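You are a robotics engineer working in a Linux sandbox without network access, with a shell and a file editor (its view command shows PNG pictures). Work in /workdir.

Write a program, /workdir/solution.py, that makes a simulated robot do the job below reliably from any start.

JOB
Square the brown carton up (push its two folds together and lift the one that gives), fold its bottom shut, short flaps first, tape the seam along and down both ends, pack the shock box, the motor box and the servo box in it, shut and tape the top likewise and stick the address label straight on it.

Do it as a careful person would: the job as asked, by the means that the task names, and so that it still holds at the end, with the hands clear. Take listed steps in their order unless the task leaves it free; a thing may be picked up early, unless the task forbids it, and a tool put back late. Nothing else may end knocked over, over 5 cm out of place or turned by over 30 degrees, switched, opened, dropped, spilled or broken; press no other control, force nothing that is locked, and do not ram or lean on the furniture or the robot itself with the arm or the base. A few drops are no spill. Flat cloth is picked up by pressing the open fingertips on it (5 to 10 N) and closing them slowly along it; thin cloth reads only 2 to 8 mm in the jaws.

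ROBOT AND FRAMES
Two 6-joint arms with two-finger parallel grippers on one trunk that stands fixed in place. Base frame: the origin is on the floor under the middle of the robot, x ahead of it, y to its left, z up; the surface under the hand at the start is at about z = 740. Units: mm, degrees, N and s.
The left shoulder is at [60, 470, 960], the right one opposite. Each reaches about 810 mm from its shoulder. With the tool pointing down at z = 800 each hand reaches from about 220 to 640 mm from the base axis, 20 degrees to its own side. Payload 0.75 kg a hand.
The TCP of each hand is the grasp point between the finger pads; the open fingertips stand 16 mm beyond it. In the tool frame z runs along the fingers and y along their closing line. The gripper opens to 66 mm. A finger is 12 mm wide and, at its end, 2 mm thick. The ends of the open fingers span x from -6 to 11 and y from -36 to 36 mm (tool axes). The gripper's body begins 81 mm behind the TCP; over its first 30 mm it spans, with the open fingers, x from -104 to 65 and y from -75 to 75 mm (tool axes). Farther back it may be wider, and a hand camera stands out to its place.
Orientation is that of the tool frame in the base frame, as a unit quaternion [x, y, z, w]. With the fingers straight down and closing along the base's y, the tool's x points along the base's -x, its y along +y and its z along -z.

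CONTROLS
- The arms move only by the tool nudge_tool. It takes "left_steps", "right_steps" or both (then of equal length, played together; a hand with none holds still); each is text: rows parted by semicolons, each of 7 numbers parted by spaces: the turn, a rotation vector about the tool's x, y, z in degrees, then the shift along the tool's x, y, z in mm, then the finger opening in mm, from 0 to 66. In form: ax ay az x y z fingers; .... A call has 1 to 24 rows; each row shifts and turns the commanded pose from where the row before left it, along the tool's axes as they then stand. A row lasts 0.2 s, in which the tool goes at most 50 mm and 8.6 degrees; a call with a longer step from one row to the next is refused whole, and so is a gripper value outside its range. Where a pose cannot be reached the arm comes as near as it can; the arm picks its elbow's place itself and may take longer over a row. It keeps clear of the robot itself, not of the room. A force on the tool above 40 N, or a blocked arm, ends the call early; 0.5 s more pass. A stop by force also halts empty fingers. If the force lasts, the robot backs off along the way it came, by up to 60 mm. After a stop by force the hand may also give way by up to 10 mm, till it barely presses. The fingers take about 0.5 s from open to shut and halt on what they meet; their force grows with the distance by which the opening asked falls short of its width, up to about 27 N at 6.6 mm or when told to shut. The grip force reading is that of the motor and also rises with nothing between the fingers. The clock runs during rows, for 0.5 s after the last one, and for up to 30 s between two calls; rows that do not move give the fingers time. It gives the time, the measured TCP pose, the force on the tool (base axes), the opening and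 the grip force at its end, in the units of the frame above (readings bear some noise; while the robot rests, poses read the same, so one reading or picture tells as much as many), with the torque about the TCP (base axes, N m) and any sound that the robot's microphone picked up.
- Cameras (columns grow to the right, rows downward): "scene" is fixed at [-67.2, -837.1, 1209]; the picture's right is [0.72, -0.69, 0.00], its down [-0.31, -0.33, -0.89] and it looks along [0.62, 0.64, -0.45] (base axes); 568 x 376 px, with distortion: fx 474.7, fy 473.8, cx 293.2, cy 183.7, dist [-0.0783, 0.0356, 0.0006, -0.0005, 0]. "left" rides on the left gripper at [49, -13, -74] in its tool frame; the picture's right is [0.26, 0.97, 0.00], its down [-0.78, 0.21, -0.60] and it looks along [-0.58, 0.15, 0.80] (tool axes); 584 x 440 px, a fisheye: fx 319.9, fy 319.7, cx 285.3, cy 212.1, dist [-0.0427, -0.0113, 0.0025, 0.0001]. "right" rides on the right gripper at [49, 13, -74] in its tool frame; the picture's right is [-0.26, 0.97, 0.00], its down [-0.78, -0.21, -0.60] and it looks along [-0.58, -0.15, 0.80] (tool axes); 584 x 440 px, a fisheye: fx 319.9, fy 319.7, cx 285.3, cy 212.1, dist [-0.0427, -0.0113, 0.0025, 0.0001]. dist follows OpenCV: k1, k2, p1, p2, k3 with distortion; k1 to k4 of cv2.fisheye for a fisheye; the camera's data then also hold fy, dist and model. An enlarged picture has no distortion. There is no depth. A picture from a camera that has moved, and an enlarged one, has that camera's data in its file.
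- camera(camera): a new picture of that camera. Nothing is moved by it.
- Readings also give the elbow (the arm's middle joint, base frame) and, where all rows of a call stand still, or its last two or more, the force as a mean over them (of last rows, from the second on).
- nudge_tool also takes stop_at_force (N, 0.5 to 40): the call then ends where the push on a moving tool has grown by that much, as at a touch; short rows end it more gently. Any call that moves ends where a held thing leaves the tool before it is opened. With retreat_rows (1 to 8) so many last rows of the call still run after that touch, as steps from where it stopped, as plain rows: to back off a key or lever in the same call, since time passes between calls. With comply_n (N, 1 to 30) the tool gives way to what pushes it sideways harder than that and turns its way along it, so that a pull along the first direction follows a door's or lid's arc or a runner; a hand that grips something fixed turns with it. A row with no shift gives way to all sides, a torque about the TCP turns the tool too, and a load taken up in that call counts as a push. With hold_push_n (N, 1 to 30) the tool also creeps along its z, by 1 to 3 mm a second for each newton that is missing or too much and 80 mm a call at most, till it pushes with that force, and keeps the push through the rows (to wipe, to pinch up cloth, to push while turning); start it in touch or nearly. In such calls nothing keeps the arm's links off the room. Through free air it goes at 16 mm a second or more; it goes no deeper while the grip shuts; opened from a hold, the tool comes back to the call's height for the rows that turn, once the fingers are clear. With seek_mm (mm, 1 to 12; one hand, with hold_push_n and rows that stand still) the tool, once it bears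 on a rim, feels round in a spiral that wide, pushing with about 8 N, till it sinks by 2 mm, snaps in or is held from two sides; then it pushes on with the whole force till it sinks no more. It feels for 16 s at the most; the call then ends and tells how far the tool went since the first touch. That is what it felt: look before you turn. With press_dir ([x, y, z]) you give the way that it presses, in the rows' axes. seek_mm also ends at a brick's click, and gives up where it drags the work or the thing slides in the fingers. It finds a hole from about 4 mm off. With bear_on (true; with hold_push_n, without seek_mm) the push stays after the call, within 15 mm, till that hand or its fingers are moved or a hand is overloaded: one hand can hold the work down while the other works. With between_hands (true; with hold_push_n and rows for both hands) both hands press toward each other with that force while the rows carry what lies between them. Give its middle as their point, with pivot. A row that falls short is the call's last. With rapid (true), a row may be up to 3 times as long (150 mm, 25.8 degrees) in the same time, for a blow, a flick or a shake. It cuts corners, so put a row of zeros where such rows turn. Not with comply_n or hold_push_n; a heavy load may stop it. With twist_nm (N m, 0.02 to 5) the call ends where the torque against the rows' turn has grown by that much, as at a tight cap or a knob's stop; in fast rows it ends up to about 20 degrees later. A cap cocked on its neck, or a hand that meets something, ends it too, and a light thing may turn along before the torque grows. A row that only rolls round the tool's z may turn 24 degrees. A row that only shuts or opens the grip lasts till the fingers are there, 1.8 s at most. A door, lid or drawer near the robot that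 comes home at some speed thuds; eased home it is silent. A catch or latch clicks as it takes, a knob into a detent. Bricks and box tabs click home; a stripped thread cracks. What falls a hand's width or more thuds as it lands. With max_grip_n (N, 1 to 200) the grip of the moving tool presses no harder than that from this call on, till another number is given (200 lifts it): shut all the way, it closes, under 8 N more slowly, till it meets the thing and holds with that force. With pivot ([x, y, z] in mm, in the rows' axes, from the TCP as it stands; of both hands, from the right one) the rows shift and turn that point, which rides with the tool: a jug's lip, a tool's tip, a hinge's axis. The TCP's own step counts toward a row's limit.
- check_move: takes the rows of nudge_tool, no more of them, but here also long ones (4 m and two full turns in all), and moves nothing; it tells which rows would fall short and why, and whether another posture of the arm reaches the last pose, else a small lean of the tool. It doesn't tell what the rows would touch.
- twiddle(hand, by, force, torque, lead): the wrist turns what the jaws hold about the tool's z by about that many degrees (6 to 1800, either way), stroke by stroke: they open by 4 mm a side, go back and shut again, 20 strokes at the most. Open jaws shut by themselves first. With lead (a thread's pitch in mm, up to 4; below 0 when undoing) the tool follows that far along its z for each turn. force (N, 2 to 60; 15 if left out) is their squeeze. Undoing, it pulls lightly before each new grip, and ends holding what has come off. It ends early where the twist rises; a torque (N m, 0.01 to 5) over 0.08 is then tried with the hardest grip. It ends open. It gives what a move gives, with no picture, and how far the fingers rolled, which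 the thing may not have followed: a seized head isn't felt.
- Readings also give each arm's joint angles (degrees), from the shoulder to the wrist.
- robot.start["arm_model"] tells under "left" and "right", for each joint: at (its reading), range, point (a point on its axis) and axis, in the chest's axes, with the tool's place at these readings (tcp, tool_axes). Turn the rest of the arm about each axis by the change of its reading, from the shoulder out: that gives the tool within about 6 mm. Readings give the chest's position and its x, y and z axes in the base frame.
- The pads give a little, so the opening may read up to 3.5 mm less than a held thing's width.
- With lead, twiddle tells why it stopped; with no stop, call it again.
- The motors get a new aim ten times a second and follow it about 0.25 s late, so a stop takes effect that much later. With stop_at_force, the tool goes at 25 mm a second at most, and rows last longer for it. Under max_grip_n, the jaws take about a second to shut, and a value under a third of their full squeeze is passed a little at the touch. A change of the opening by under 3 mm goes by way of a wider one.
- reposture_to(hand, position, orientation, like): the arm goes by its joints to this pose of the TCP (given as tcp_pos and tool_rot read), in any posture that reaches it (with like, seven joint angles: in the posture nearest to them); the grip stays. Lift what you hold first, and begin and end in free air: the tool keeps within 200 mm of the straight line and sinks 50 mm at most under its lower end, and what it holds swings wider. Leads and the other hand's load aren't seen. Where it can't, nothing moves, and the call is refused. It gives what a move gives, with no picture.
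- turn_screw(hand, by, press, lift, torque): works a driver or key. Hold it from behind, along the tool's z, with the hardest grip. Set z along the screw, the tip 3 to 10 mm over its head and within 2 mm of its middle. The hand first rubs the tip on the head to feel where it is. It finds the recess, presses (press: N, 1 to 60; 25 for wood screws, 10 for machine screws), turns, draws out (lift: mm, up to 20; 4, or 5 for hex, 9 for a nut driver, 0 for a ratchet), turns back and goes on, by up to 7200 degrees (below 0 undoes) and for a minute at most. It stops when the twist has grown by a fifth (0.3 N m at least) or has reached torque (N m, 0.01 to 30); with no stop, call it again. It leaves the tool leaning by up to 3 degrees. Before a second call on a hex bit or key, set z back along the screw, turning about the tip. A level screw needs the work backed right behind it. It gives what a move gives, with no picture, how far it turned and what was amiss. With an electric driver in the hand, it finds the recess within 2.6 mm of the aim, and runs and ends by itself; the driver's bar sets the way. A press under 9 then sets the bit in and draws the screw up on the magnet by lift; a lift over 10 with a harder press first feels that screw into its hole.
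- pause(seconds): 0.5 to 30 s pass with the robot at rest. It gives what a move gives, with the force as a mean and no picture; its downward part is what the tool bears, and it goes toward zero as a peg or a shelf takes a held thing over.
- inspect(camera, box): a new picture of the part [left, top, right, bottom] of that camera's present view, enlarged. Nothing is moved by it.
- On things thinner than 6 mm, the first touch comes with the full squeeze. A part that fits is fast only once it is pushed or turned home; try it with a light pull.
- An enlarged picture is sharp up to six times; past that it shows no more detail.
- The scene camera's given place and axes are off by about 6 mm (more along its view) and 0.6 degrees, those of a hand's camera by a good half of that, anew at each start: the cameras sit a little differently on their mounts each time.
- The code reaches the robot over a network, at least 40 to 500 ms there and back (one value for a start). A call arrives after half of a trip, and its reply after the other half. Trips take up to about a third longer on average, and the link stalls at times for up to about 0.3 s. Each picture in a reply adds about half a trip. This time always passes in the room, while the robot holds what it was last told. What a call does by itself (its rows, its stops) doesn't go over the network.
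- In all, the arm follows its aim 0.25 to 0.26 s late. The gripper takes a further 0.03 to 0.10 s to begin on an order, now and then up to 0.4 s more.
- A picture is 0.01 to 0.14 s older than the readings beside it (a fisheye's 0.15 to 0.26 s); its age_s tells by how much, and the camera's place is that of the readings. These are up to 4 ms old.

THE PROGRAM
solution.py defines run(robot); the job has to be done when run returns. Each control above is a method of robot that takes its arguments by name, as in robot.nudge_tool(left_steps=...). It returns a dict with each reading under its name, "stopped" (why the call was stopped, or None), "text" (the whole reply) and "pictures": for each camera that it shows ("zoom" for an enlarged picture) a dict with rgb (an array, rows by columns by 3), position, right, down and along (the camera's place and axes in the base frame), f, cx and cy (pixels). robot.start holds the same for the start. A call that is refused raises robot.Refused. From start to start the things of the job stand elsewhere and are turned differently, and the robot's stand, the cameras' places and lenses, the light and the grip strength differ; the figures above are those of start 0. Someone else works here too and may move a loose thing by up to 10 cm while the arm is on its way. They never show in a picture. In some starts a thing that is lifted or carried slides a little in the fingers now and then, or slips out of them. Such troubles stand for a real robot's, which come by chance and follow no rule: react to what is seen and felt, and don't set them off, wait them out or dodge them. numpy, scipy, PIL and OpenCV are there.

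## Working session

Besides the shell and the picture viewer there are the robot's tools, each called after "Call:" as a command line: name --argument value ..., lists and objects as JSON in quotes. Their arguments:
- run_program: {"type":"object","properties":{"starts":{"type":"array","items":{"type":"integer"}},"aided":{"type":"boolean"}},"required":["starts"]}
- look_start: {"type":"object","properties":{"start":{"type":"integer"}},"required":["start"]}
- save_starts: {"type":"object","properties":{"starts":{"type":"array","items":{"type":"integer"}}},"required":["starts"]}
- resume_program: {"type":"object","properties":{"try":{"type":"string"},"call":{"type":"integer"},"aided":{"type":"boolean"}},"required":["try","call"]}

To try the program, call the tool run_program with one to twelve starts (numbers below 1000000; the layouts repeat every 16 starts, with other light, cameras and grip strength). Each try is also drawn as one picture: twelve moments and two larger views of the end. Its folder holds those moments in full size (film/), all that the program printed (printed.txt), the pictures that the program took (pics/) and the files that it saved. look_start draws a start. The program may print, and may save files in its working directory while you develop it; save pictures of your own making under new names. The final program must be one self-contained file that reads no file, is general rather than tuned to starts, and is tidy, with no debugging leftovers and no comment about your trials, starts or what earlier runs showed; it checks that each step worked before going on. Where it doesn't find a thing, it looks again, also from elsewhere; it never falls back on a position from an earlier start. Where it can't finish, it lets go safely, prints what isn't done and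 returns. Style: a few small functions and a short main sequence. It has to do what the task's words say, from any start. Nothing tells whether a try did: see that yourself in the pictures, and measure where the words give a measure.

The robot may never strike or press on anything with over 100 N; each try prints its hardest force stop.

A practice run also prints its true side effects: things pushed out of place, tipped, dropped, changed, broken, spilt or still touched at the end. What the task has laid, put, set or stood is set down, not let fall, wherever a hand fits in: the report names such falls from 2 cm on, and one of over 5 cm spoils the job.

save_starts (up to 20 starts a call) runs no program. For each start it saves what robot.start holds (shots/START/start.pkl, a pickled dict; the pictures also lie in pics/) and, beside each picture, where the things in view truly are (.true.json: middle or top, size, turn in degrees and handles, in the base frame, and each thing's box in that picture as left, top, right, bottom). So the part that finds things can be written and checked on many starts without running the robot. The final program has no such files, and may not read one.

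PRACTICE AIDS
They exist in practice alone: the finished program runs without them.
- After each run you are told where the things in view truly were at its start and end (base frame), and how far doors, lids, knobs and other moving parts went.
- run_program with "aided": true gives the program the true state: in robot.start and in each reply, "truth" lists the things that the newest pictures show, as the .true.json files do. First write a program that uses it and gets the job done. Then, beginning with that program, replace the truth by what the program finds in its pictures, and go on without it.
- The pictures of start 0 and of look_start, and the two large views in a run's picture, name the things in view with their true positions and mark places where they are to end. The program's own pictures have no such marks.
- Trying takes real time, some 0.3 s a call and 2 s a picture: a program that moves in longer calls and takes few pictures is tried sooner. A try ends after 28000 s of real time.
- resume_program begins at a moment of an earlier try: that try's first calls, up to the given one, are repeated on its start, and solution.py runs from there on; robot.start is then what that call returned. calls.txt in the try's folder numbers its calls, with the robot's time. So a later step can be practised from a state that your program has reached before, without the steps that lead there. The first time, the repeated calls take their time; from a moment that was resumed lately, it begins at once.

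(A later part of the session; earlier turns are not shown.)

```bash
cd /workdir && sed -n 1,420p src/job.py
```

```text
# ---------------------------------------------------------------- the bench

UPSIDE_DOWN, UPRIGHT = 171, 101    # the height of the standing carton's upper creases
GUN_WEIGHT = 4
NEAR, FAR = 1, -1    # its long sides, and their places among its flaps
TRUNK = 178, 0, 840    # just off the upper front edge of the robot's trunk
# The room that things take, as the opposite corners of blocks.
BULK = {"tape gun": [((-65, -12, -50), (65, 12, 45)), ((72, -24, -50), (174, 78, 57)), ((160, -45, -50), (250, 15, 54))],
        "address label": [((-57, -40, -50), (0, 40, 76)), ((-34, -60, -50), (86, 60, 76))],
        "open carton": [((-160, -75, -150), (160, 75, 55)), ((-108, -143, -150), (108, 90, 60))],
        **{name: [((-a / 2, -b / 2, -50), (a / 2, b / 2, c + 6))] for name, (_, a, b, c) in BOXES.items()}}
# For the first look round, by the left and the right hand: a place on the table, how to point, and from how far.
SURVEY = [(((400, 130), (-45, 0, 0), 430), ((500, -500), (0, 0, 0), 400)),
          (((540, 80), (-15, 40, -90), 380), ((440, -270), (20, 0, 0), 430)),
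          (((400, 130), (-20, 20, 0), 330), ((520, -250), (0, 40, -90), 330)),
          (((540, 90), (-10, 35, 90), 350), ((440, -270), (50, 20, -170), 430)),
          (((440, -200), (-60, 25, 0), 430), ((520, -80), (50, 25, 0), 430)),
          (((440, -200), (-64, 50, 90), 430), ((440, -270), (90, 20, 0), 430)),
          (((420, -150), (-76, 55, 180), 430), ((440, -270), (95, 45, 90), 430))]


def gripper(gap):
    """Points on the hand's rail, camera, motor, wrist and finger roots."""
    return np.vstack([block((-35, 17), range(-75, 76, 25), (-112, -88)), block((62,), (-24, 24), (-106, -82)),
                      block((-107,), (-22, 22), (-148, -108)), block((-30, 30), (-30, 30), (-240, -170)),
                      block((-30, 30), np.linspace(-1, 1, 5) * (24 + gap / 2), (-66,))])


def sight(arm, target, R, distance, lean=1.0):
    """The pose from which the hand's camera has target between the fingertips or, with less lean, ahead of them."""
    camera = np.array([46, 13 * arm.signs[0], -90])
    return Pose(target + R @ (distance * unit(camera * (lean, lean, 1)) - camera), R, 66)


class Bench(Rig):
    """Keeps track of where things are. The carton's frame has x along the seam, to the left, and y toward the robot."""

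    def __init__(self, robot):
        super().__init__(robot)
        self.places, self.views = {}, []
        self.gun_home = self.work = self.carton = self.skew = self.flaps = None

    def clearance(self, points, but=None):
        least = 1000
        for name in BULK.keys() & self.places.keys() - {but}:
            inside = self.places[name].inverse().at(points)
            least = min(least, *(np.maximum(low - inside, inside - high).max(1).min() for low, high in BULK[name]))
        return least

    def merit(self, arm, path):
        points = np.vstack([pose.at(gripper(pose.gap or 0)) for pose in path])
        return min(arm.ease(path), self.clearance(points), (points - TRUNK)[:, ::2].max(1).min(), points[:, 2].min() - TABLE, 14)

    def choose(self, arm, paths, enough=14):
        """The first of paths that is clear enough of the joints' ends and of the things around, or else the best."""
        rated = []
        for path in paths:
            rated.append((path, self.merit(arm, path)))
            if rated[-1][1] >= enough:
                break
        return best(rated)[0]

    def see(self, *arms):
        self.wait(0.5)
        self.views = [View(self.robot.camera(camera=arm.name)["pictures"][arm.name], arm) for arm in arms]
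        return self.views

    def look_round(self):
        views = []
        for pair in SURVEY:
            self.travel({arm: [sight(arm, (*place, TABLE), pointing(*way), distance)]
                         for arm, (place, way, distance) in zip(self.arms, pair)})
            views += self.see(*self.arms)
        return views

    def survey(self):
        """Calibrate the arms, find the things, and pick a place for the carton where each hand reaches one end."""
        views = self.look_round()
        require(calibrate(self.arms, views, find_flat(views[1::2])[0]) < 1.5, "the hands' views do not agree")
        for name, finder in FINDERS.items():
            numbers, quality = finder(views)
            require(quality > 0.15, f"the {name} is not in sight")
            self.places[name] = placed(*numbers)
        self.gun_home = self.places["tape gun"]
        label, boxes = self.places["address label"].p, min(self.places[name].p[1] for name in BOXES)
        y = max(min(label[1] - 200, boxes - 280, -225), min(self.gun_home.p[1] + 268, -211), -278)
        self.gun_home += Y * np.clip(y - 270 - self.gun_home.p[1], -20, 0)
        self.work = placed(np.clip(label[0] - 145, 360, 375), y, 116)

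    def find(self, name, arm, roll=0):
        """Look at a thing afresh, from above, and from elsewhere if need be."""
        last = self.places[name]
        target = last.at((60, 10, 30) if name == "tape gun" else (0, 0, 30))
        aim = heading(target - arm.shoulder)
        for swing, more in ((0, 0), (25, 90), (-25, 90)):
            distance = more + (300 if name in BOXES else 380)
            self.travel({arm: self.choose(arm, ([sight(arm, target, pointing(aim + swing + skew, tilt, roll), distance, 0.7)]
                                                for tilt in range(roll // 9, 70, 10) for skew in (0, 20, -20)))})
            numbers, quality = FINDERS[name](self.see(arm), None if swing else last.p)
            if quality > 0.6:
                self.places[name] = placed(*numbers)
                return self.places[name]
        raise Failed(f"the {name} is not in sight")

    def end(self, arm, carton=None):
        """The middle of the upper crease at the arm's end of the carton, with x pointing inward."""
        return (carton or self.carton) @ Pose(R=turn(Z, 180 * (arm is self.left))) @ Pose(-104 * X)

    def locate(self, *arms):
        """Look at the standing carton from its ends, and measure its place, its skew and its flaps."""
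        arms, height = arms or self.arms, self.carton.p[2] - TABLE
        guess = np.array([*self.carton.p[:2], self.carton.yaw, 0, *self.flaps])
        spread = (30, 30, 15, 4 if len(arms) > 1 else 1, 15, 15, 15, 15)
        for distance, shifts in ((420, (0,)), (520, (0, 70, -70))):
            self.travel({arm: self.choose(arm, ([sight(arm, self.carton.p, self.end(arm).R @ pointing(skew, tilt, 180), distance, 0.8)]
                                                for tilt in (66, 74, 58) for skew in (0, -15, 15, -30, -45))) for arm in arms})
            views = self.see(*arms)
            numbers, quality = best(fit(views, lambda n: standing_carton(n, height), guess + np.r_[x, y, np.zeros(6)], spread, 60)
                                    for x in shifts for y in shifts)
            if quality > 0.5:
                self.carton, self.skew, self.flaps = placed(*numbers[:3], TABLE + height), numbers[3], numbers[4:]
                return
        raise Failed("the carton does not stand as it should")

    def park(self, arm):
        side = arm.signs[0]
        self.travel({arm: [Pose((340, -60 - 440 * side, 1020), pointing(10 * side - 15, 20), 66)]})

    def let_go(self, arm):
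        """Lower what the hand holds till it rests, open the fingers and draw back."""
        if arm.goal.gap == 0 and arm.pose.gap > 1.5:
            self.set_down(arm, TABLE + 12)
        self.grip(arm, min(max(arm.pose.gap, 0) + 12, 66))
        outs = [arm.goal + (Z * 20 - arm.goal.R[:, 2] * back) for back in (45, 15, -10)]
        self.move({arm: self.choose(arm, ([out, out + Z * rise] for rise in (120, 70, 20) for out in outs), 5)}, 15)
        self.agree(arm)

    def attempt(self, step, *arms, times=3):
        """Do a step; when it fails, get the hands clear and begin it again."""
        for left in reversed(range(times)):
            try:
                return step()
            except Failed as why:
                print("Trouble:", why)
                for arm in arms or self.arms:
                    self.let_go(arm)
                if not left:
                    raise


# ---------------------------------------------------------------- squaring the carton up

def pressing(bench, arm, sheet, spots):
    """A pose in which the fingertips, as wide apart as can be, press on one of these spots of the flat carton."""
    return bench.choose(arm, ([Pose(spot, pointing(heading(spot - arm.shoulder) + skew, tilt), gap)] for gap in (66, 24)
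                              for spot in sheet.at(spots) for tilt in (0, 20, 32, 41, 47) for skew in (0, 20, -20)), 5)[0]


def slide_into_reach(bench):
    """Drag the flat carton to where the right hand gets at its near edge and the left hand at its left fold."""
    arm = bench.right
    rim = block(range(-126, 127, 42), (-181, 181), (0,))
    goal = max((placed(455, y, -3) for y in range(-180, -340, -10)), key=lambda place: min(bench.clearance(place.at(rim)), 20))
    for _ in range(4):
        sheet = bench.find("flat carton", arm)
        if abs(sheet.p - goal.p).max() < 15 and abs(sheet.yaw - goal.yaw) < 7:
            return sheet
        hand = sheet.inverse() @ pressing(bench, arm, sheet, [(0, -10, 10)])
        bench.travel({arm: [sheet @ hand + Z * 70, goal @ hand]})
        bench.move({arm: sheet @ hand}, 12)
        bench.move({arm: [sheet @ hand] * 3 + [goal @ hand] * 2}, 8, 3, {arm: 3.5 * unit(goal.p - sheet.p) - 7 * Z})
        bench.move({arm: [arm.goal, arm.goal + Z * 70]}, 20)
    raise Failed("the flat carton does not slide")


def pinch_upper_flap(bench, height):
    """Hook the upper of the near flaps up with a fingertip, then pinch it by its crease. Returns the left fold."""
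    left, right = bench.arms
    sheet = slide_into_reach(bench)
    hold = pressing(bench, left, sheet, [(-20, 70, 9), (-70, 80, 9), (-70, 110, 9), (-75, 130, 9), (-75, 150, 9)])

    def at_edge(x, z):
        return sheet @ Pose((x, -68, z), pointing(0, 52, -90)) @ Pose(35 * Y * np.sign(pointing(0, 52, -90)[2, 1]), gap=66)

    def on_flap(out, angle, tilt, gap):
        return sheet @ Pose((-51 - out * cos(angle), -68, 10.5 + out * sin(angle)), pointing(0, tilt, -90), gap)

    raised = sheet @ Pose((-60, 110, 260), turn(X, -108) @ pointing(0, 80, -90))
    bench.travel({left: [hold + Z * 90, hold], right: [at_edge(-142, 100), at_edge(-142, 0), on_flap(70, 58, 36, 0), raised]})
    bench.move({left: hold, right: at_edge(-142, 14)}, 14)
    bench.move({left: [hold] * 5, right: at_edge(-142, 7)}, 3, push={left: -18 * Z})
    bench.set_down(right, at_edge(0, -9).p[2], 3)
    table = (right.pose.p - at_edge(0, 0).p)[2]
    bench.move({right: [at_edge(-142, table + height), at_edge(-120, table + height)]}, 4)
    bench.grip(right, 0)
    bench.check_hold(right, 1, 7.5, "flap")
    bench.move({right: [on_flap(68, 18, 52, 0), on_flap(67, 30, 48, 0), on_flap(66, 45, 42, 0), on_flap(66, 62, 33, 0)]}, 6)
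    bench.wait(3)
    bench.check_hold(right, 1, 4.5, "flap")
    bench.grip(right, 24)
    bench.move({right: [on_flap(55, 55, 40, 24), on_flap(35, 42, 48, 24), on_flap(15, 45, 50, 20)]}, 6)
    bench.grip(right, 0)
    bench.check_hold(right, 1, 4.5, "flap")
    bench.move({left: [hold, hold + Z * 70, hold + (-80, 200, 200)]}, 25)
    return sheet @ Pose(182 * Y, turn(Z, 2))


def square_up(bench, height):
    """Stand the flat carton on one fold and push the other toward it till the tube opens, then stand it on end."""
    arm = bench.right
    bench.park(bench.left)
    fold = pinch_upper_flap(bench, height)

    def holding(foot, raised, opened, slant):
        across, normal = turn(X, opened - raised) @ -Y, turn(X, opened - raised) @ Z
        ahead = X * cos(slant) - normal * sin(slant)
        return fold @ Pose(foot + turn(X, -raised) @ Y * -152 + across * 98 - X * 51 - ahead * 15, axes(ahead, across))

    foot = np.array([0, -150, 3])
    bench.move({arm: [holding(foot * k / 8 + Z * min(24, 14 * k), 2 + 13.5 * k, 2, max(10, 40 - 6 * k)) for k in range(1, 9)]}, 25, 6)
    bench.move({arm: [holding(foot, 110 + 0.35 * a, a, max(10, a - 124)) for a in (2, 20, 45, 75, 105, 130, 144)]}, 10, 4)
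    bench.wait(7)
    bench.move({arm: [holding(foot, 152, 120, 15), holding(foot, 142, 90, 15), holding(foot + Z * 60, 130, 90, 15)]}, 20)
    bench.check_hold(arm, 1, 4.5, "carton")
    stand, hand = placed(*bench.work.p[:2], 105), Pose((7, -80, 71), axes(-Z * cos(10) + Y * sin(10), -X))
    way = [Pose(stand.p + (1.9 * a - 66, 0.2 * a - 18, 125 * cos(a) + 75 * sin(a) + 55 + a * 0.15), turn(Z, 105 - a / 6) @ turn(X, -a)) @ hand
           for a in (90, 70, 50, 30, 15, 0)]
    bench.move({arm: way}, 20)
    bench.move({arm: [stand @ Pose((0, near, 125 + up)) @ hand for near, up in ((62, 38), (35, 24), (0, 6))]}, 8)    # it hangs aslant
    bench.set_down(arm, TABLE + 185)
    bench.check_hold(arm, 1, 4.5, "carton")
    bench.grip(arm, 40)
    bench.move({arm: Pose(arm.goal.p + stand.R @ (0, -26, 70), stand.R @ axes(-Z * cos(6) - Y * sin(6), -X))}, 12)
    bench.carton, bench.flaps = stand + Z * UPSIDE_DOWN, np.array([0, 0, 0, -15.0])
    bench.locate()


# ---------------------------------------------------------------- flaps

def fork(side, angle, gap, tilt):
    """From an end of the carton: the fingers on both faces of a long flap that is folded in by angle."""
    return Pose((0, 75 * side, 3.5), turn(X, angle * side)) @ Pose((30, 0, 52), pointing(0, tilt, 180), gap)


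def on_short(angle, out):
    """From an end of the carton: a point on the outer face of the short flap."""
    return turn(Y, angle) @ (-4, 0, out)


def fold_short_flaps(bench):
    """Fold both short flaps in, and crease each well past shut so that it stays down."""
    left, right = bench.arms
    bench.locate()
    carton, ends = bench.carton, {arm: bench.end(arm) for arm in bench.arms}

    def poke(arm, angle, out, tilt):
        return Pose(ends[arm].at(on_short(angle, out)) - carton.R @ Y * 12, carton.R @ turn(X, -10) @ pointing(0, tilt, 90), 0)

    def arc(flap):
        start = min(flap, 30) - 26
        return [(start + 20, 150), (start, 100), (start, 62), (start / 2, 60), (0, 60), (30, 58), (60, 55), (92, 52)]

    def backing(out, z):
        return ends[left] @ Pose((-3 - out, 12, z), pointing(-12, 48, 180), 0)

    paths = {left: bench.choose(left, ([ends[left] @ Pose(on_short(*spot), pointing(skew, tilt, 180), 0) for spot in arc(bench.flaps[0])]
                                       for tilt in (50, 58, 66) for skew in (-12, -22))),
             right: [poke(right, *spot, 52 - max(0, spot[0] - 80)) for spot in arc(bench.flaps[2])]}
    bench.travel(paths)
    bench.move({arm: path[1:3] for arm, path in paths.items()}, 20)
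    bench.move({arm: path[3:5] for arm, path in paths.items()}, 10)
    bench.move({arm: path[5:] for arm, path in paths.items()}, 8, push={left: -7 * Z, right: -5 * Z})
    bench.move({right: [poke(right, 110, 50, 30), poke(right, 130, 48, 15), poke(right, 152, 45, 0)]}, 8, push={right: carton.R @ (-5, 0, -5)})
    bench.wait(8)
    bench.move({right: [poke(right, 110, 50, 10), poke(right, 70, 60, 10)]}, 15)
    bench.move({left: [left.goal + Z * 50] + [Pose(backing(*spot).p, left.goal.R) for spot in ((30, 40), (20, -35), (0, -35))]}, 15)
    bench.move({right: [right.goal + Z * 45, poke(left, 30, 70, 40)]})
    bench.move({right: [poke(left, *spot) for spot in ((60, 56, 38), (92, 52, 34), (110, 50, 30), (130, 48, 30), (146, 45, 25))]},
               8, push={right: carton.R @ (5, 0, -5)})
    bench.wait(8)
    bench.move({right: [poke(left, 110, 50, 30), poke(left, 70, 60, 35), poke(left, 45, 140, 35)],
                left: Pose(backing(60, 10).p, left.goal.R)}, 15)
    bench.flaps[::2] = 90
    bench.locate()
    require(min(bench.flaps[::2]) > 60, "a short flap has sprung back")


def bend_long_flap(bench, side, yaw, angle, tilts):
    """Pinch a long flap, bring the carton to its place by it, and roll it in by angle. Returns the way to let go."""
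    arm, start = bench.right, bench.flaps[side]
    placed_anew = placed(*bench.work.p[:2], yaw, bench.carton.p[2])
    here, there = bench.end(arm), bench.end(arm, placed_anew)

    def way(tilt):
        path = [here @ fork(side, start, (66 if start < 20 else 40) * part, tilt) for part in (1, 0.75, 0.5, 0.3, 0.15, 0, 0)]
        path += [here @ fork(side, start * part, 0, tilt) for part in (0.7, 0.35, 0)]
        path += [there @ fork(side, angle * part, 0, tilt) for part in (0, 0.25, 0.5, 0.75, 1, 0.8)]
        path += [there @ fork(side, angle * 0.75, 18, tilt) @ Pose(-back * Z, gap=18) for back in (0, 68)]
        return [path[0] + (Z * up - path[0].R[:, 2] * 62) for up in (50, 0)] + path

    path = bench.choose(arm, map(way, tilts))
    bench.travel({arm: path})
    bench.move({arm: path[1:9]}, 18)
    bench.check_hold(arm, 1, 6, "flap")
    bench.move({arm: path[9:13]}, 8, 4)
    bench.move({arm: path[13:17]}, 8, 5, {arm: -4 * Z})
    bench.wait(6)
    bench.check_hold(arm, 1, 8, "flap")
    bench.carton, bench.flaps[side] = placed_anew, angle
    return path[17:]


def hold_long_flaps_shut(bench):
    """Fold the long flaps, and hold them down with the left hand's fingers astride the seam."""
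    left, right = bench.arms
    bench.move({right: bend_long_flap(bench, NEAR, 100, 76, (70, 62, 78))}, 12, 5)
    bench.flaps[NEAR] = 42
    bench.locate()
    release = bend_long_flap(bench, FAR, bench.work.yaw, 76, (70, 62, 78))
    bench.locate(left)
    spots = (-40, -16, 100), (35, -16, 75), (48, -16, 48), (50, 0, 27), (50, 0, 11)
    path = bench.choose(left, ([bench.end(left) @ Pose(spot, pointing(0, tilt), 62) for spot in spots] for tilt in (48, 54, 60, 65)))
    bench.travel({left: path})
    bench.move({left: path[1]})
    bench.move({left: path[2:4]}, 6, push={left: -4 * Z})
    bench.move({right: release}, 10, 5)
    bench.move({left: path[4]}, 6, push={left: -16 * Z})
    bench.flaps[:] = 90
    bench.locate(right)
    require(min(bench.flaps) > 60, "a long flap has sprung back")


def spread_flaps(bench):
    """Bend the upper flaps outward, each hand pulling against the other, to make room for packing."""
    left, right = bench.arms

    def hook(angle, out, gap, tilt, roll):
        return Pose(turn(Y, angle) @ Z * out, pointing(0, tilt, roll)) @ Pose(-np.sign(roll) * gap / 2 * Y, gap=gap)

    arc = (10, 150, 66), (22, 65, 66), (0, 58, 66), (-25, 55, 50), (-50, 54, 30), (-80, 53, 30), (-40, 54, 30), (-20, 110, 30)
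    paths = {arm: bench.choose(arm, ([bench.end(arm) @ hook(*spot, tilt, roll) for spot in arc]
                                     for tilt in (45, 38, 55) for roll in (90, -90))) for arm in bench.arms}
    bench.travel(paths)
    bench.move({arm: path[1:6] for arm, path in paths.items()}, 9)
    bench.wait(7)
    bench.move({arm: path[6:] for arm, path in paths.items()}, 12)
    bench.flaps[::2] = -44
    bench.locate()
    release = bend_long_flap(bench, NEAR, bench.work.yaw, -22, (48, 42, 58))
    arc = (15, 130), (28, 60), (0, 55), (-30, 54), (-60, 53), (-85, 52), (-102, 52), (-45, 56), (-20, 130)
    path = bench.choose(left, ([bench.end(left) @ Pose((45, 75, 3.5) + turn(X, angle) @ Z * out, pointing(0, tilt, roll), 0)
                                for angle, out in arc] for tilt in (48, 40, 58, 66) for roll in (180, 0)))
    bench.travel({left: path})
    bench.move({left: path[1:7]}, 8, push={left: -4 * Z})
    bench.wait(7)
    bench.move({left: path[7:]}, 12)
    bench.move({right: release}, 12)
    bench.flaps[1::2] = -9, -63
    bench.locate()
    require(bench.flaps[FAR] < -40, "the far flap has sprung back")


# ---------------------------------------------------------------- taping

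def gun_grip(droop, along=0, aside=0):
    """The hand on the gun's handle, in the gun's frame. The gun may droop between the pads, and slide."""
    return Pose((42 + along, 0, aside - 15.7), turn(Y, -droop)) @ Pose((3, 0, -1.3), pointing(0, 0, 180), 0)


def rolling(bench, grip, *spots):
    """Hand poses that put the roller so far along the seam and so high above it, with the gun leaning so much."""
    return [bench.carton @ Pose((along, 0, up + 8), turn(Y, lean) @ axes(Y, -Z)) @ Pose(-ROLLER) @ grip for along, up, lean in spots]


def raising_gun(bench, place, droop):
    """The hand's way as it raises the gun's handle, from flat on the table to droop, and then lifts the gun."""
    head, grip = place.at((240, 0, 0)), place @ Pose(29 * Z) @ gun_grip(0)
    spots = [head + turn(place.R @ Y, angle) @ (grip.p - head) for angle in np.linspace(0, droop, 5)]
    spots.append(grip.p + Z * 250)
    return bench.choose(bench.right, ([Pose(grip.p + turn(Z, skew) @ (spot - grip.p), turn(Z, skew) @ grip.R) for spot in spots]
                                      for skew in (0, 7, -7)))


def take_gun(bench):
    """Pick the gun up, hang it before the carton's right end and measure how it sits in the hand."""
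    left, right = bench.arms
    path = raising_gun(bench, bench.find("tape gun", right, 180), 36)
    bench.travel({right: [path[0].opened(55) + Z * 150] + path})
    bench.move({right: path[0]}, 15)
    bench.grip(right, 0, max_grip_n=12)
    bench.check_hold(right, 12, 26, "tape gun")
    bench.move({right: path[:5]}, 10)
    bench.grip(right, 0, max_grip_n=200)
    bench.move({right: path[5]}, 14, push={right: GUN_WEIGHT * Z})
    numbers = (40, 0, 0)
    for arm, parts in ((right, GUN_SIDE), (left, GUN_FRONT)):
        path = rolling(bench, gun_grip(*numbers), (-155, 50, -10), (-140, -56, -10), (0, 12, -15), (128, 0, 65), (110, -45, 65))
        bench.travel({right: path}, 25, 6, {right: GUN_WEIGHT * Z})
        numbers, quality = fit(bench.see(arm), lambda n: tape_gun(right.pose @ gun_grip(*n).inverse(), parts), numbers, (15, 8, 5), 100)
        require(quality > 0.1, "the tape gun hangs askew")
    bench.check_hold(right, 12, 26, "tape gun")
    return gun_grip(*numbers)


def run_tape(bench, grip):
    """Roll the tape up the right end, along the seam and down the left end, and tip the blade in to cut it."""
    left, right = bench.arms
    right.point = grip.inverse().at(ROLLER)

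    def roll(speed, ahead, down, *spots):
        bench.sounds, push = "", bench.carton.R @ (ahead, 0, GUN_WEIGHT - down)
        bench.move({right: rolling(bench, grip, *spots)}, speed, 4, {right: push}, build=0.5)
        return bench.sounds

    roll(15, 0, 0, (-150, 45, -10))
    for force in (8, 10, 12):
        roll(12, 0, 0, (-145, 0, -10), (-145, -54, -10), (-124, -54, -10))
        if roll(4, force, -1, *[(-120, -54, -10)] * 15, (-120, 2, -10)).count("rip") > 1:
            break
    require("rip" in bench.sounds, "the tape does not take on the right end")
```

```bash
cd /workdir && sed -n 420,600p src/job.py; cat src/e1.py src/e2.py src/dbg.py; cat tools/mk.py
```

```text
    require("rip" in bench.sounds, "the tape does not take on the right end")
    roll(2, 4, -1, (-120, 16, -10), (-120, 27, -10))
    roll(3, 0, 0, (-96, 27, -14))
    require("rip" in roll(4, 0.5, 6, *[(-99, 10, -16)] * 7, (-78, 10, -16)), "the tape does not take on the seam")
    require((right.goal.p - right.pose.p) @ bench.carton.R @ X < 8, "the roller has slipped off the edge")
    require("rip" in roll(6, 1, 6, (0, 10, -15)), "the tape does not take on the seam")
    aside = bench.choose(left, ([bench.end(left) @ Pose((26, 58, up), pointing(skew, tilt)) @ Pose(33 * Y, gap=66) for up in (31, 9)]
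                                for skew in (-22, -12) for tilt in (50, 58, 65)))
    bench.move({left: [left.goal + Z * 22, aside[0]]}, 10)
    bench.move({left: aside[1]}, 8, push={left: -16 * Z})
    steep = next((lean for lean in (65, 61, 57) if right.stretch(rolling(bench, grip, (134, 10, lean))[0]) < 592), 53)
    roll(6, 2, 6, (50, 10, 5), (100, 10, 45))
    roll(4, 0, 3, (129, 10, steep - 5))
    roll(4, 0, 0, (132, 0, steep))
    require("rip" in roll(3, -8, 0, *[(118, -2, steep)] * 5, (118, -43, steep)), "the tape does not take on the left end")
    require(any("snap" in roll(5, -6, 0, (118, -45, lean)) for lean in (43, 36, 29, 22)), "the tape is not cut")
    roll(6, 0, 0, (150, -30, 24))
    roll(20, 0, 0, (150, 45, 12), (0, 60, 0), (-180, 80, -10))


def put_gun_back(bench):
    arm = bench.right
    arm.point = np.zeros(3)
    path = raising_gun(bench, bench.gun_home, 45)[::-1]
    bench.travel({arm: path}, 25, 6, {arm: GUN_WEIGHT * Z})
    bench.move({arm: path[1:]}, 10)
    bench.grip(arm, 55)
    bench.move({arm: arm.goal + Z * 200})
    bench.places["tape gun"] = bench.gun_home


def seal(bench):
    hold_long_flaps_shut(bench)
    run_tape(bench, bench.attempt(lambda: take_gun(bench), bench.right))
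    put_gun_back(bench)
    bench.move({bench.left: [bench.left.goal, bench.left.goal + (-5, 12, 30), bench.left.goal + (-30, 70, 100)]}, 15)
    bench.locate()
    require(min(bench.flaps) > 70, "the tape does not hold the flaps")


# ---------------------------------------------------------------- turning over, packing, labelling

def turn_over(bench):
    """Squeeze the carton's ends between the hands and roll it away from the robot, a quarter turn at a time."""
    left, right = bench.arms
    lifts = [(0, 0), (0, 14)] + [(angle, 16) for angle in range(15, 91, 15)] + [(90, 0)]
    middles = [start.toward(bench.work, a / 90) @ Pose(Z * (low * cos(a) + high * sin(a) + up), turn(X, a))
               for start, low, high in ((bench.carton + Z * -UPSIDE_DOWN, 116, 77), (bench.work, 110, 67)) for a, up in lifts]
    paths = {arm: bench.choose(arm, ([bench.end(arm, middle @ Pose(R=turn(X, -lead))) @ Pose(-7 * X, pointing(0, tilt, roll), 20)
                                      for middle in middles] for lead in (48, 55, 41) for tilt in tilts))
             for arm, roll, tilts in ((left, 0, (35, 45, 55, 62)), (right, 180, (47, 40, 54)))}

    def inward(arm, k):
        return unit(middles[k].p - paths[arm][k].p)

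    def apart(out, *ks):
        return {arm: [path[k] + -out * inward(arm, k) for k in ks] for arm, path in paths.items()}

    bench.travel({arm: [way[0] + Z * 90] + paths[arm] for arm, way in apart(50, 0).items()})
    for ks, approach in ((range(9), ()), (range(9, 18), (7, 6, 5, 4, 11, 10))):
        bench.move(apart(24, *approach, ks[0]), 15)
        bench.move(apart(0, ks[0]), 5)
        bench.move(apart(0, *[ks[0]] * 3, *ks), 8, 4, {arm: 9 * inward(arm, 4) for arm in paths})
        bench.move(apart(0, *[ks[-1]] * 3))
        bench.move(apart(22, ks[-1]), 12)
    bench.move({arm: arm.goal + Z * 60 for arm in paths}, 15)
    bench.travel({arm: [way[0] + Z * 100] for arm, way in apart(40, 4).items()})
    bench.carton, bench.flaps = bench.work @ Pose((0, 33, UPRIGHT)), np.zeros(4)
    bench.locate()


def at_box(bench, arm, name, place, tilts=(4, 10, 16)):
    """The way down to a box, with the fingers across it."""
    place = place @ Pose(R=turn(Z, 180 * (place.R[:, 0] @ (place.p - arm.shoulder) < 0)))
    return bench.choose(arm, ([place @ Pose((8 * (arm is bench.right), 0, 15), pointing(0, tilt)) @ Pose(-up * Z, gap=BOXES[name][2] + 18)
                               for up in (90, 0)] for tilt in tilts))


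def take_box(bench, arm, name, path):
    width = BOXES[name][2]
    bench.travel({arm: path})
    bench.move({arm: path[1]}, 14)
    bench.grip(arm, 0)
    bench.check_hold(arm, width - 6, width + 3, name)
    bench.move({arm: arm.goal @ Pose(-60 * Z)}, 15)
    bench.check_hold(arm, width - 6, width + 3, name)


def bring_box_nearer(bench, name):
    """The left hand sets a box down on a free spot that the right hand reaches."""
    left, right = bench.arms
    _, length, width, _ = BOXES[name]
    bench.park(right)
    place = bench.find(name, left)
    room = block(np.linspace(-length / 2, length / 2, 5), (-width / 2 - 20, 0, width / 2 + 20), (0,))

    def merit(spot):
        return min(bench.clearance(spot.at(room), name), bench.merit(right, at_box(bench, right, name, spot)))

    spots = [placed(x, y, yaw) for y in range(-50, 90, 20) for x in range(330, 480, 20) for yaw in (-60, -90, -30)]
    spots = [spot for spot in spots if bench.clearance(spot.at(room), name) > 0 and np.hypot(*(spot.p - right.shoulder)[:2]) < 635]
    require(spots, f"there is no room to hand the {name} over")
    spot = max(spots, key=merit)
    path = bench.choose(left, (at_box(bench, left, name, place, [tilt]) + at_box(bench, left, name, spot, [tilt]) for tilt in (12, 20, 28)))
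    take_box(bench, left, name, path)
    bench.move({left: [path[3] @ Pose(-up * Z) for up in (60, 0)]}, 16)
    bench.grip(left, width + 18)
    bench.places[name] = spot
    bench.move({left: path[2]})


def pack(bench, name, along, lean):
    """Put a box in the carton, so far along it, with the hand leaning away from the nearer end."""
    arm, width = bench.right, BOXES[name][2]
    bench.places["open carton"] = bench.carton
    if bench.merit(arm, at_box(bench, arm, name, bench.places[name])) < 5:
        bring_box_nearer(bench, name)
    bench.locate()
    bench.park(bench.left)
    take_box(bench, arm, name, at_box(bench, arm, name, bench.find(name, arm)))
    spots = (0, 215, 0), (0.8 * along, 130, lean), (along, 70, lean), (along, 17 + width / 2 * sin(abs(lean)), lean)
    way = [bench.carton @ Pose((x, -8, z - UPRIGHT), turn(Y, slant) @ pointing(-90, 4)) for x, z, slant in spots]
    bench.move({arm: [arm.goal @ Pose(-80 * Z), (arm.goal @ Pose(-145 * Z)).toward(way[0], 0.2), way[0]]}, 25)
    bench.move({arm: way}, 12, 4)
    bench.check_hold(arm, width - 6, width + 3, name)
    bench.grip(arm, width + 9)
    bench.move({arm: way[::-1]}, 20)
    del bench.places[name], bench.places["open carton"]


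def stick_label(bench):
    """The left hand peels the label off by its overhang and lays it along the carton; the right presses it down."""
    left, right = bench.arms
    bench.park(right)
    feeder, top = bench.find("address label", left), bench.end(left) @ Pose((100, 18, 7))
    peel = (-100, 100, 40), (-85, 0, 40), (-47, 0, 40), (-47, 0, 20), (-47, 0, 0), (-47, 0, 0), (-44, 30, 0), (-35, 70, 0), (-35, 150, 0)
    lay = (-28, 120, 0), (-28, 55, 0), (-36, 40, 3), (-43, 20, 7), (-46, 5, 10)
    path = bench.choose(left, ([feeder @ Pose((x, 0, 75 + z), pointing(skew, 77, roll), gap) for x, z, gap in peel]
                               + [top @ Pose((x, 0, z), turn(Y, dip) @ pointing(skew, 77, roll), 0) for x, z, dip in lay]
                               for skew in (0, -20, 20, -32) for roll in (90, -90)))

    def dab(x, up):
        return top @ Pose((x, 0, up), pointing(180, 35), 30)

    def press(*places):
        for x in places:
            bench.move({right: [right.goal + Z * 15, dab(x, 15)]}, 12)
            bench.move({right: dab(x, 0)}, 5, push={right: -6 * Z})

    bench.travel({left: path})
    bench.move({left: path[1]})
    bench.move({left: path[2:9]}, 8)
    bench.travel({left: path[9:]}, 20)
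    bench.move({left: path[10:]}, 6)
    bench.travel({right: [dab(90, 70), dab(-48, 0)]})
    press(45, 10)
    bench.grip(left, 8)
    bench.move({left: left.goal + top.R @ (-40, 0, 3)}, 5)
    bench.move({left: left.goal + top.R @ (-60, 0, 80)})
    press(-20, -48)
    bench.move({right: [right.goal + Z * 20, dab(40, 120)]}, 15)
    bench.locate()
def main(g):
    g.robot.zoomed=("turn_over","spread_flaps","pack","stick_label","press")
    g.survey(); g.attempt(lambda:square_up(g,3),times=2); fold_short_flaps(g); seal(g); turn_over(g); spread_flaps(g)
    for a in (("shock box",-60,12),("motor box",-6,0),("servo box",59,-12)): g.attempt(lambda:pack(g,*a))
    g.robot.zoomed+=("roll","fold_short_flaps","hold_long_flaps_shut")
    fold_short_flaps(g); seal(g); stick_label(g)
def main(g):
    g.robot.zoomed=("square_up","roll","turn_over","spread_flaps","pack","stick_label","press")
    run_tape(g,gun_grip(49.2,10.6,-1.3)); put_gun_back(g)
    g.move({g.left: [g.left.goal, g.left.goal + (-5, 12, 30), g.left.goal + (-30, 70, 100)]}, 15); g.locate()


# ---- development aids (not part of the final program)
import copy, pickle, sys, time, traceback
np.set_printoptions(precision=1, suppress=True, linewidth=200)
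def freeze(o):
    if isinstance(o, Pose): return ("P", o.p.tolist(), np.asarray(o.R).tolist(), None if o.gap is None else float(o.gap))
    if isinstance(o, np.ndarray): return ("A", o.tolist())
    if isinstance(o, dict): return {k: freeze(v) for k, v in o.items()}
    if isinstance(o, (np.floating, np.integer)): return float(o)
    return o
def thaw(o):
    if isinstance(o, tuple) and o and o[0] == "P": return Pose(o[1], np.array(o[2]), o[3])
    if isinstance(o, tuple) and o and o[0] == "A": return np.array(o[1])
    if isinstance(o, dict): return {k: thaw(v) for k, v in o.items()}
    return o
def state(g):
    return freeze({"g": {k: v for k, v in vars(g).items() if k not in ("robot", "arms", "left", "right", "reply", "views")}, **{a.name: vars(a) for a in g.arms}})
def where(skip=2):
    fr = sys._getframe(skip); out = []
    while fr and fr.f_code.co_name != "main":
        if fr.f_code.co_name not in ("move", "grip", "attempt", "<lambda>", "<genexpr>", "wait", "see", "best", "f", "fit"): out.append(f"{fr.f_code.co_name}:{fr.f_lineno}")
        fr = fr.f_back
    return out or ["main:0"]
class Spy:
    zoomed = (); cams = {}
    def __init__(s, robot): s.r = robot; s.start = robot.start; s.Refused = robot.Refused; s.n = 0; s.log = []; s.rig = None
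    def __getattr__(s, k):
        def f(**kw):
            if k == "reposture_to" and "STATE" in globals() and not s.rig: return
            s.n += 1; g = s.rig; w = where()
            if "DRY" in globals(): s.r.where, s.r.rig = w, g
            r = getattr(s.r, k)(**kw)
            keep = {a: b for a, b in r.items() if a not in ("pictures", "text", "arm_model") and (a != "truth" or r.get("pictures"))}
            keep["extra"] = [l for l in r["text"].split("\n") if "stopped" in l or "reach" in l or "heard" in l]
            s.log.append((s.n, k, {a: "steps" in a or b for a, b in kw.items()}, keep, g and state(g), w))
            if g and k == "nudge_tool" and "DRY" not in globals() and (r["stopped"] or not w[0].startswith("travel") and any(x.split(":")[0] in s.zoomed for x in w[:1])):
                cam = s.cams.get(w[0].split(":")[0])
                if cam: s.camera(camera=cam)
                else: zoom(g)
            return r
        return f
def zoom(g, P=None, half=190):
    if P is None: P = g.carton.p if g.carton else np.array([450, -260, 800])
    c = SCENE[0] = SCENE[0] or g.robot.start.get("pictures", {}).get("scene") or g.robot.camera(camera="scene")["pictures"]["scene"]
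    q = np.array([c["right"], c["down"], c["along"]]) @ (P - np.array(c["position"]))
    u, v, k = c["cx"] + c["f"] * q[0] / q[2], c["cy"] + c["f"] * q[1] / q[2], c["f"] * half / q[2]; H, W = c["rgb"].shape[:2]
    g.robot.inspect(camera="scene", box=[int(b) for b in [max(0, u - 1.4 * k), max(0, v - k), min(W, u + 1.4 * k), min(H, v + k)]])
SCENE = [None]; NOTES = []; SPY = []
def noting(fn, name):
    def f(*a, **k):
        out = fn(*a, **k); NOTES.append((SPY[0].n, name, where(), copy.deepcopy(out))); return out
    return f
def run(robot):
    global fit, calibrate
    if "DRY" not in globals(): fit, calibrate = noting(fit, "fit"), noting(calibrate, "cal")
    spy = Spy(robot); SPY[:] = [spy]; g = Bench(spy); spy.rig = g
    if "STATE" in globals():
        spy.n += STATE[0]; st = thaw(STATE[1]); vars(g).update(st["g"])
        for a in g.arms: vars(a).update(st[a.name])
        g.read(g.reply)
    Failed.__init__ = lambda e, *a: (NOTES.append((spy.n, "FAIL", where(), a)), Exception.__init__(e, *a))[1]
    try: main(g)
    except Failed as e: print("FAILED", e)
    except Exception: print("FAILED", traceback.format_exc())
    finally:
        if "DRY" not in globals(): zoom(g); pickle.dump((spy.log, NOTES), open("log.pkl", "wb")); print(" " * 2700)
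"""mk.py exp.py [rundir:call]: builds solution.py from the parts."""
import sys,pickle
src=''.join(open(f'src/{p}.py').read() for p in('core','vision','job','dbg'))+open('src/'+sys.argv[1]).read()
if len(sys.argv)>2:
    d,call=sys.argv[2].split(':'); call=int(call); log=pickle.load(open(d+'/log.pkl','rb'))[0]
    st=[e for e in log if e[0]<=call][-1][4]; st['g']=([e for e in log if e[0]>call] or log[-1:])[0][4]['g']
    src+='\nSTATE='+repr((call,st))+'\n'
open('solution.py','w').write(src)
```

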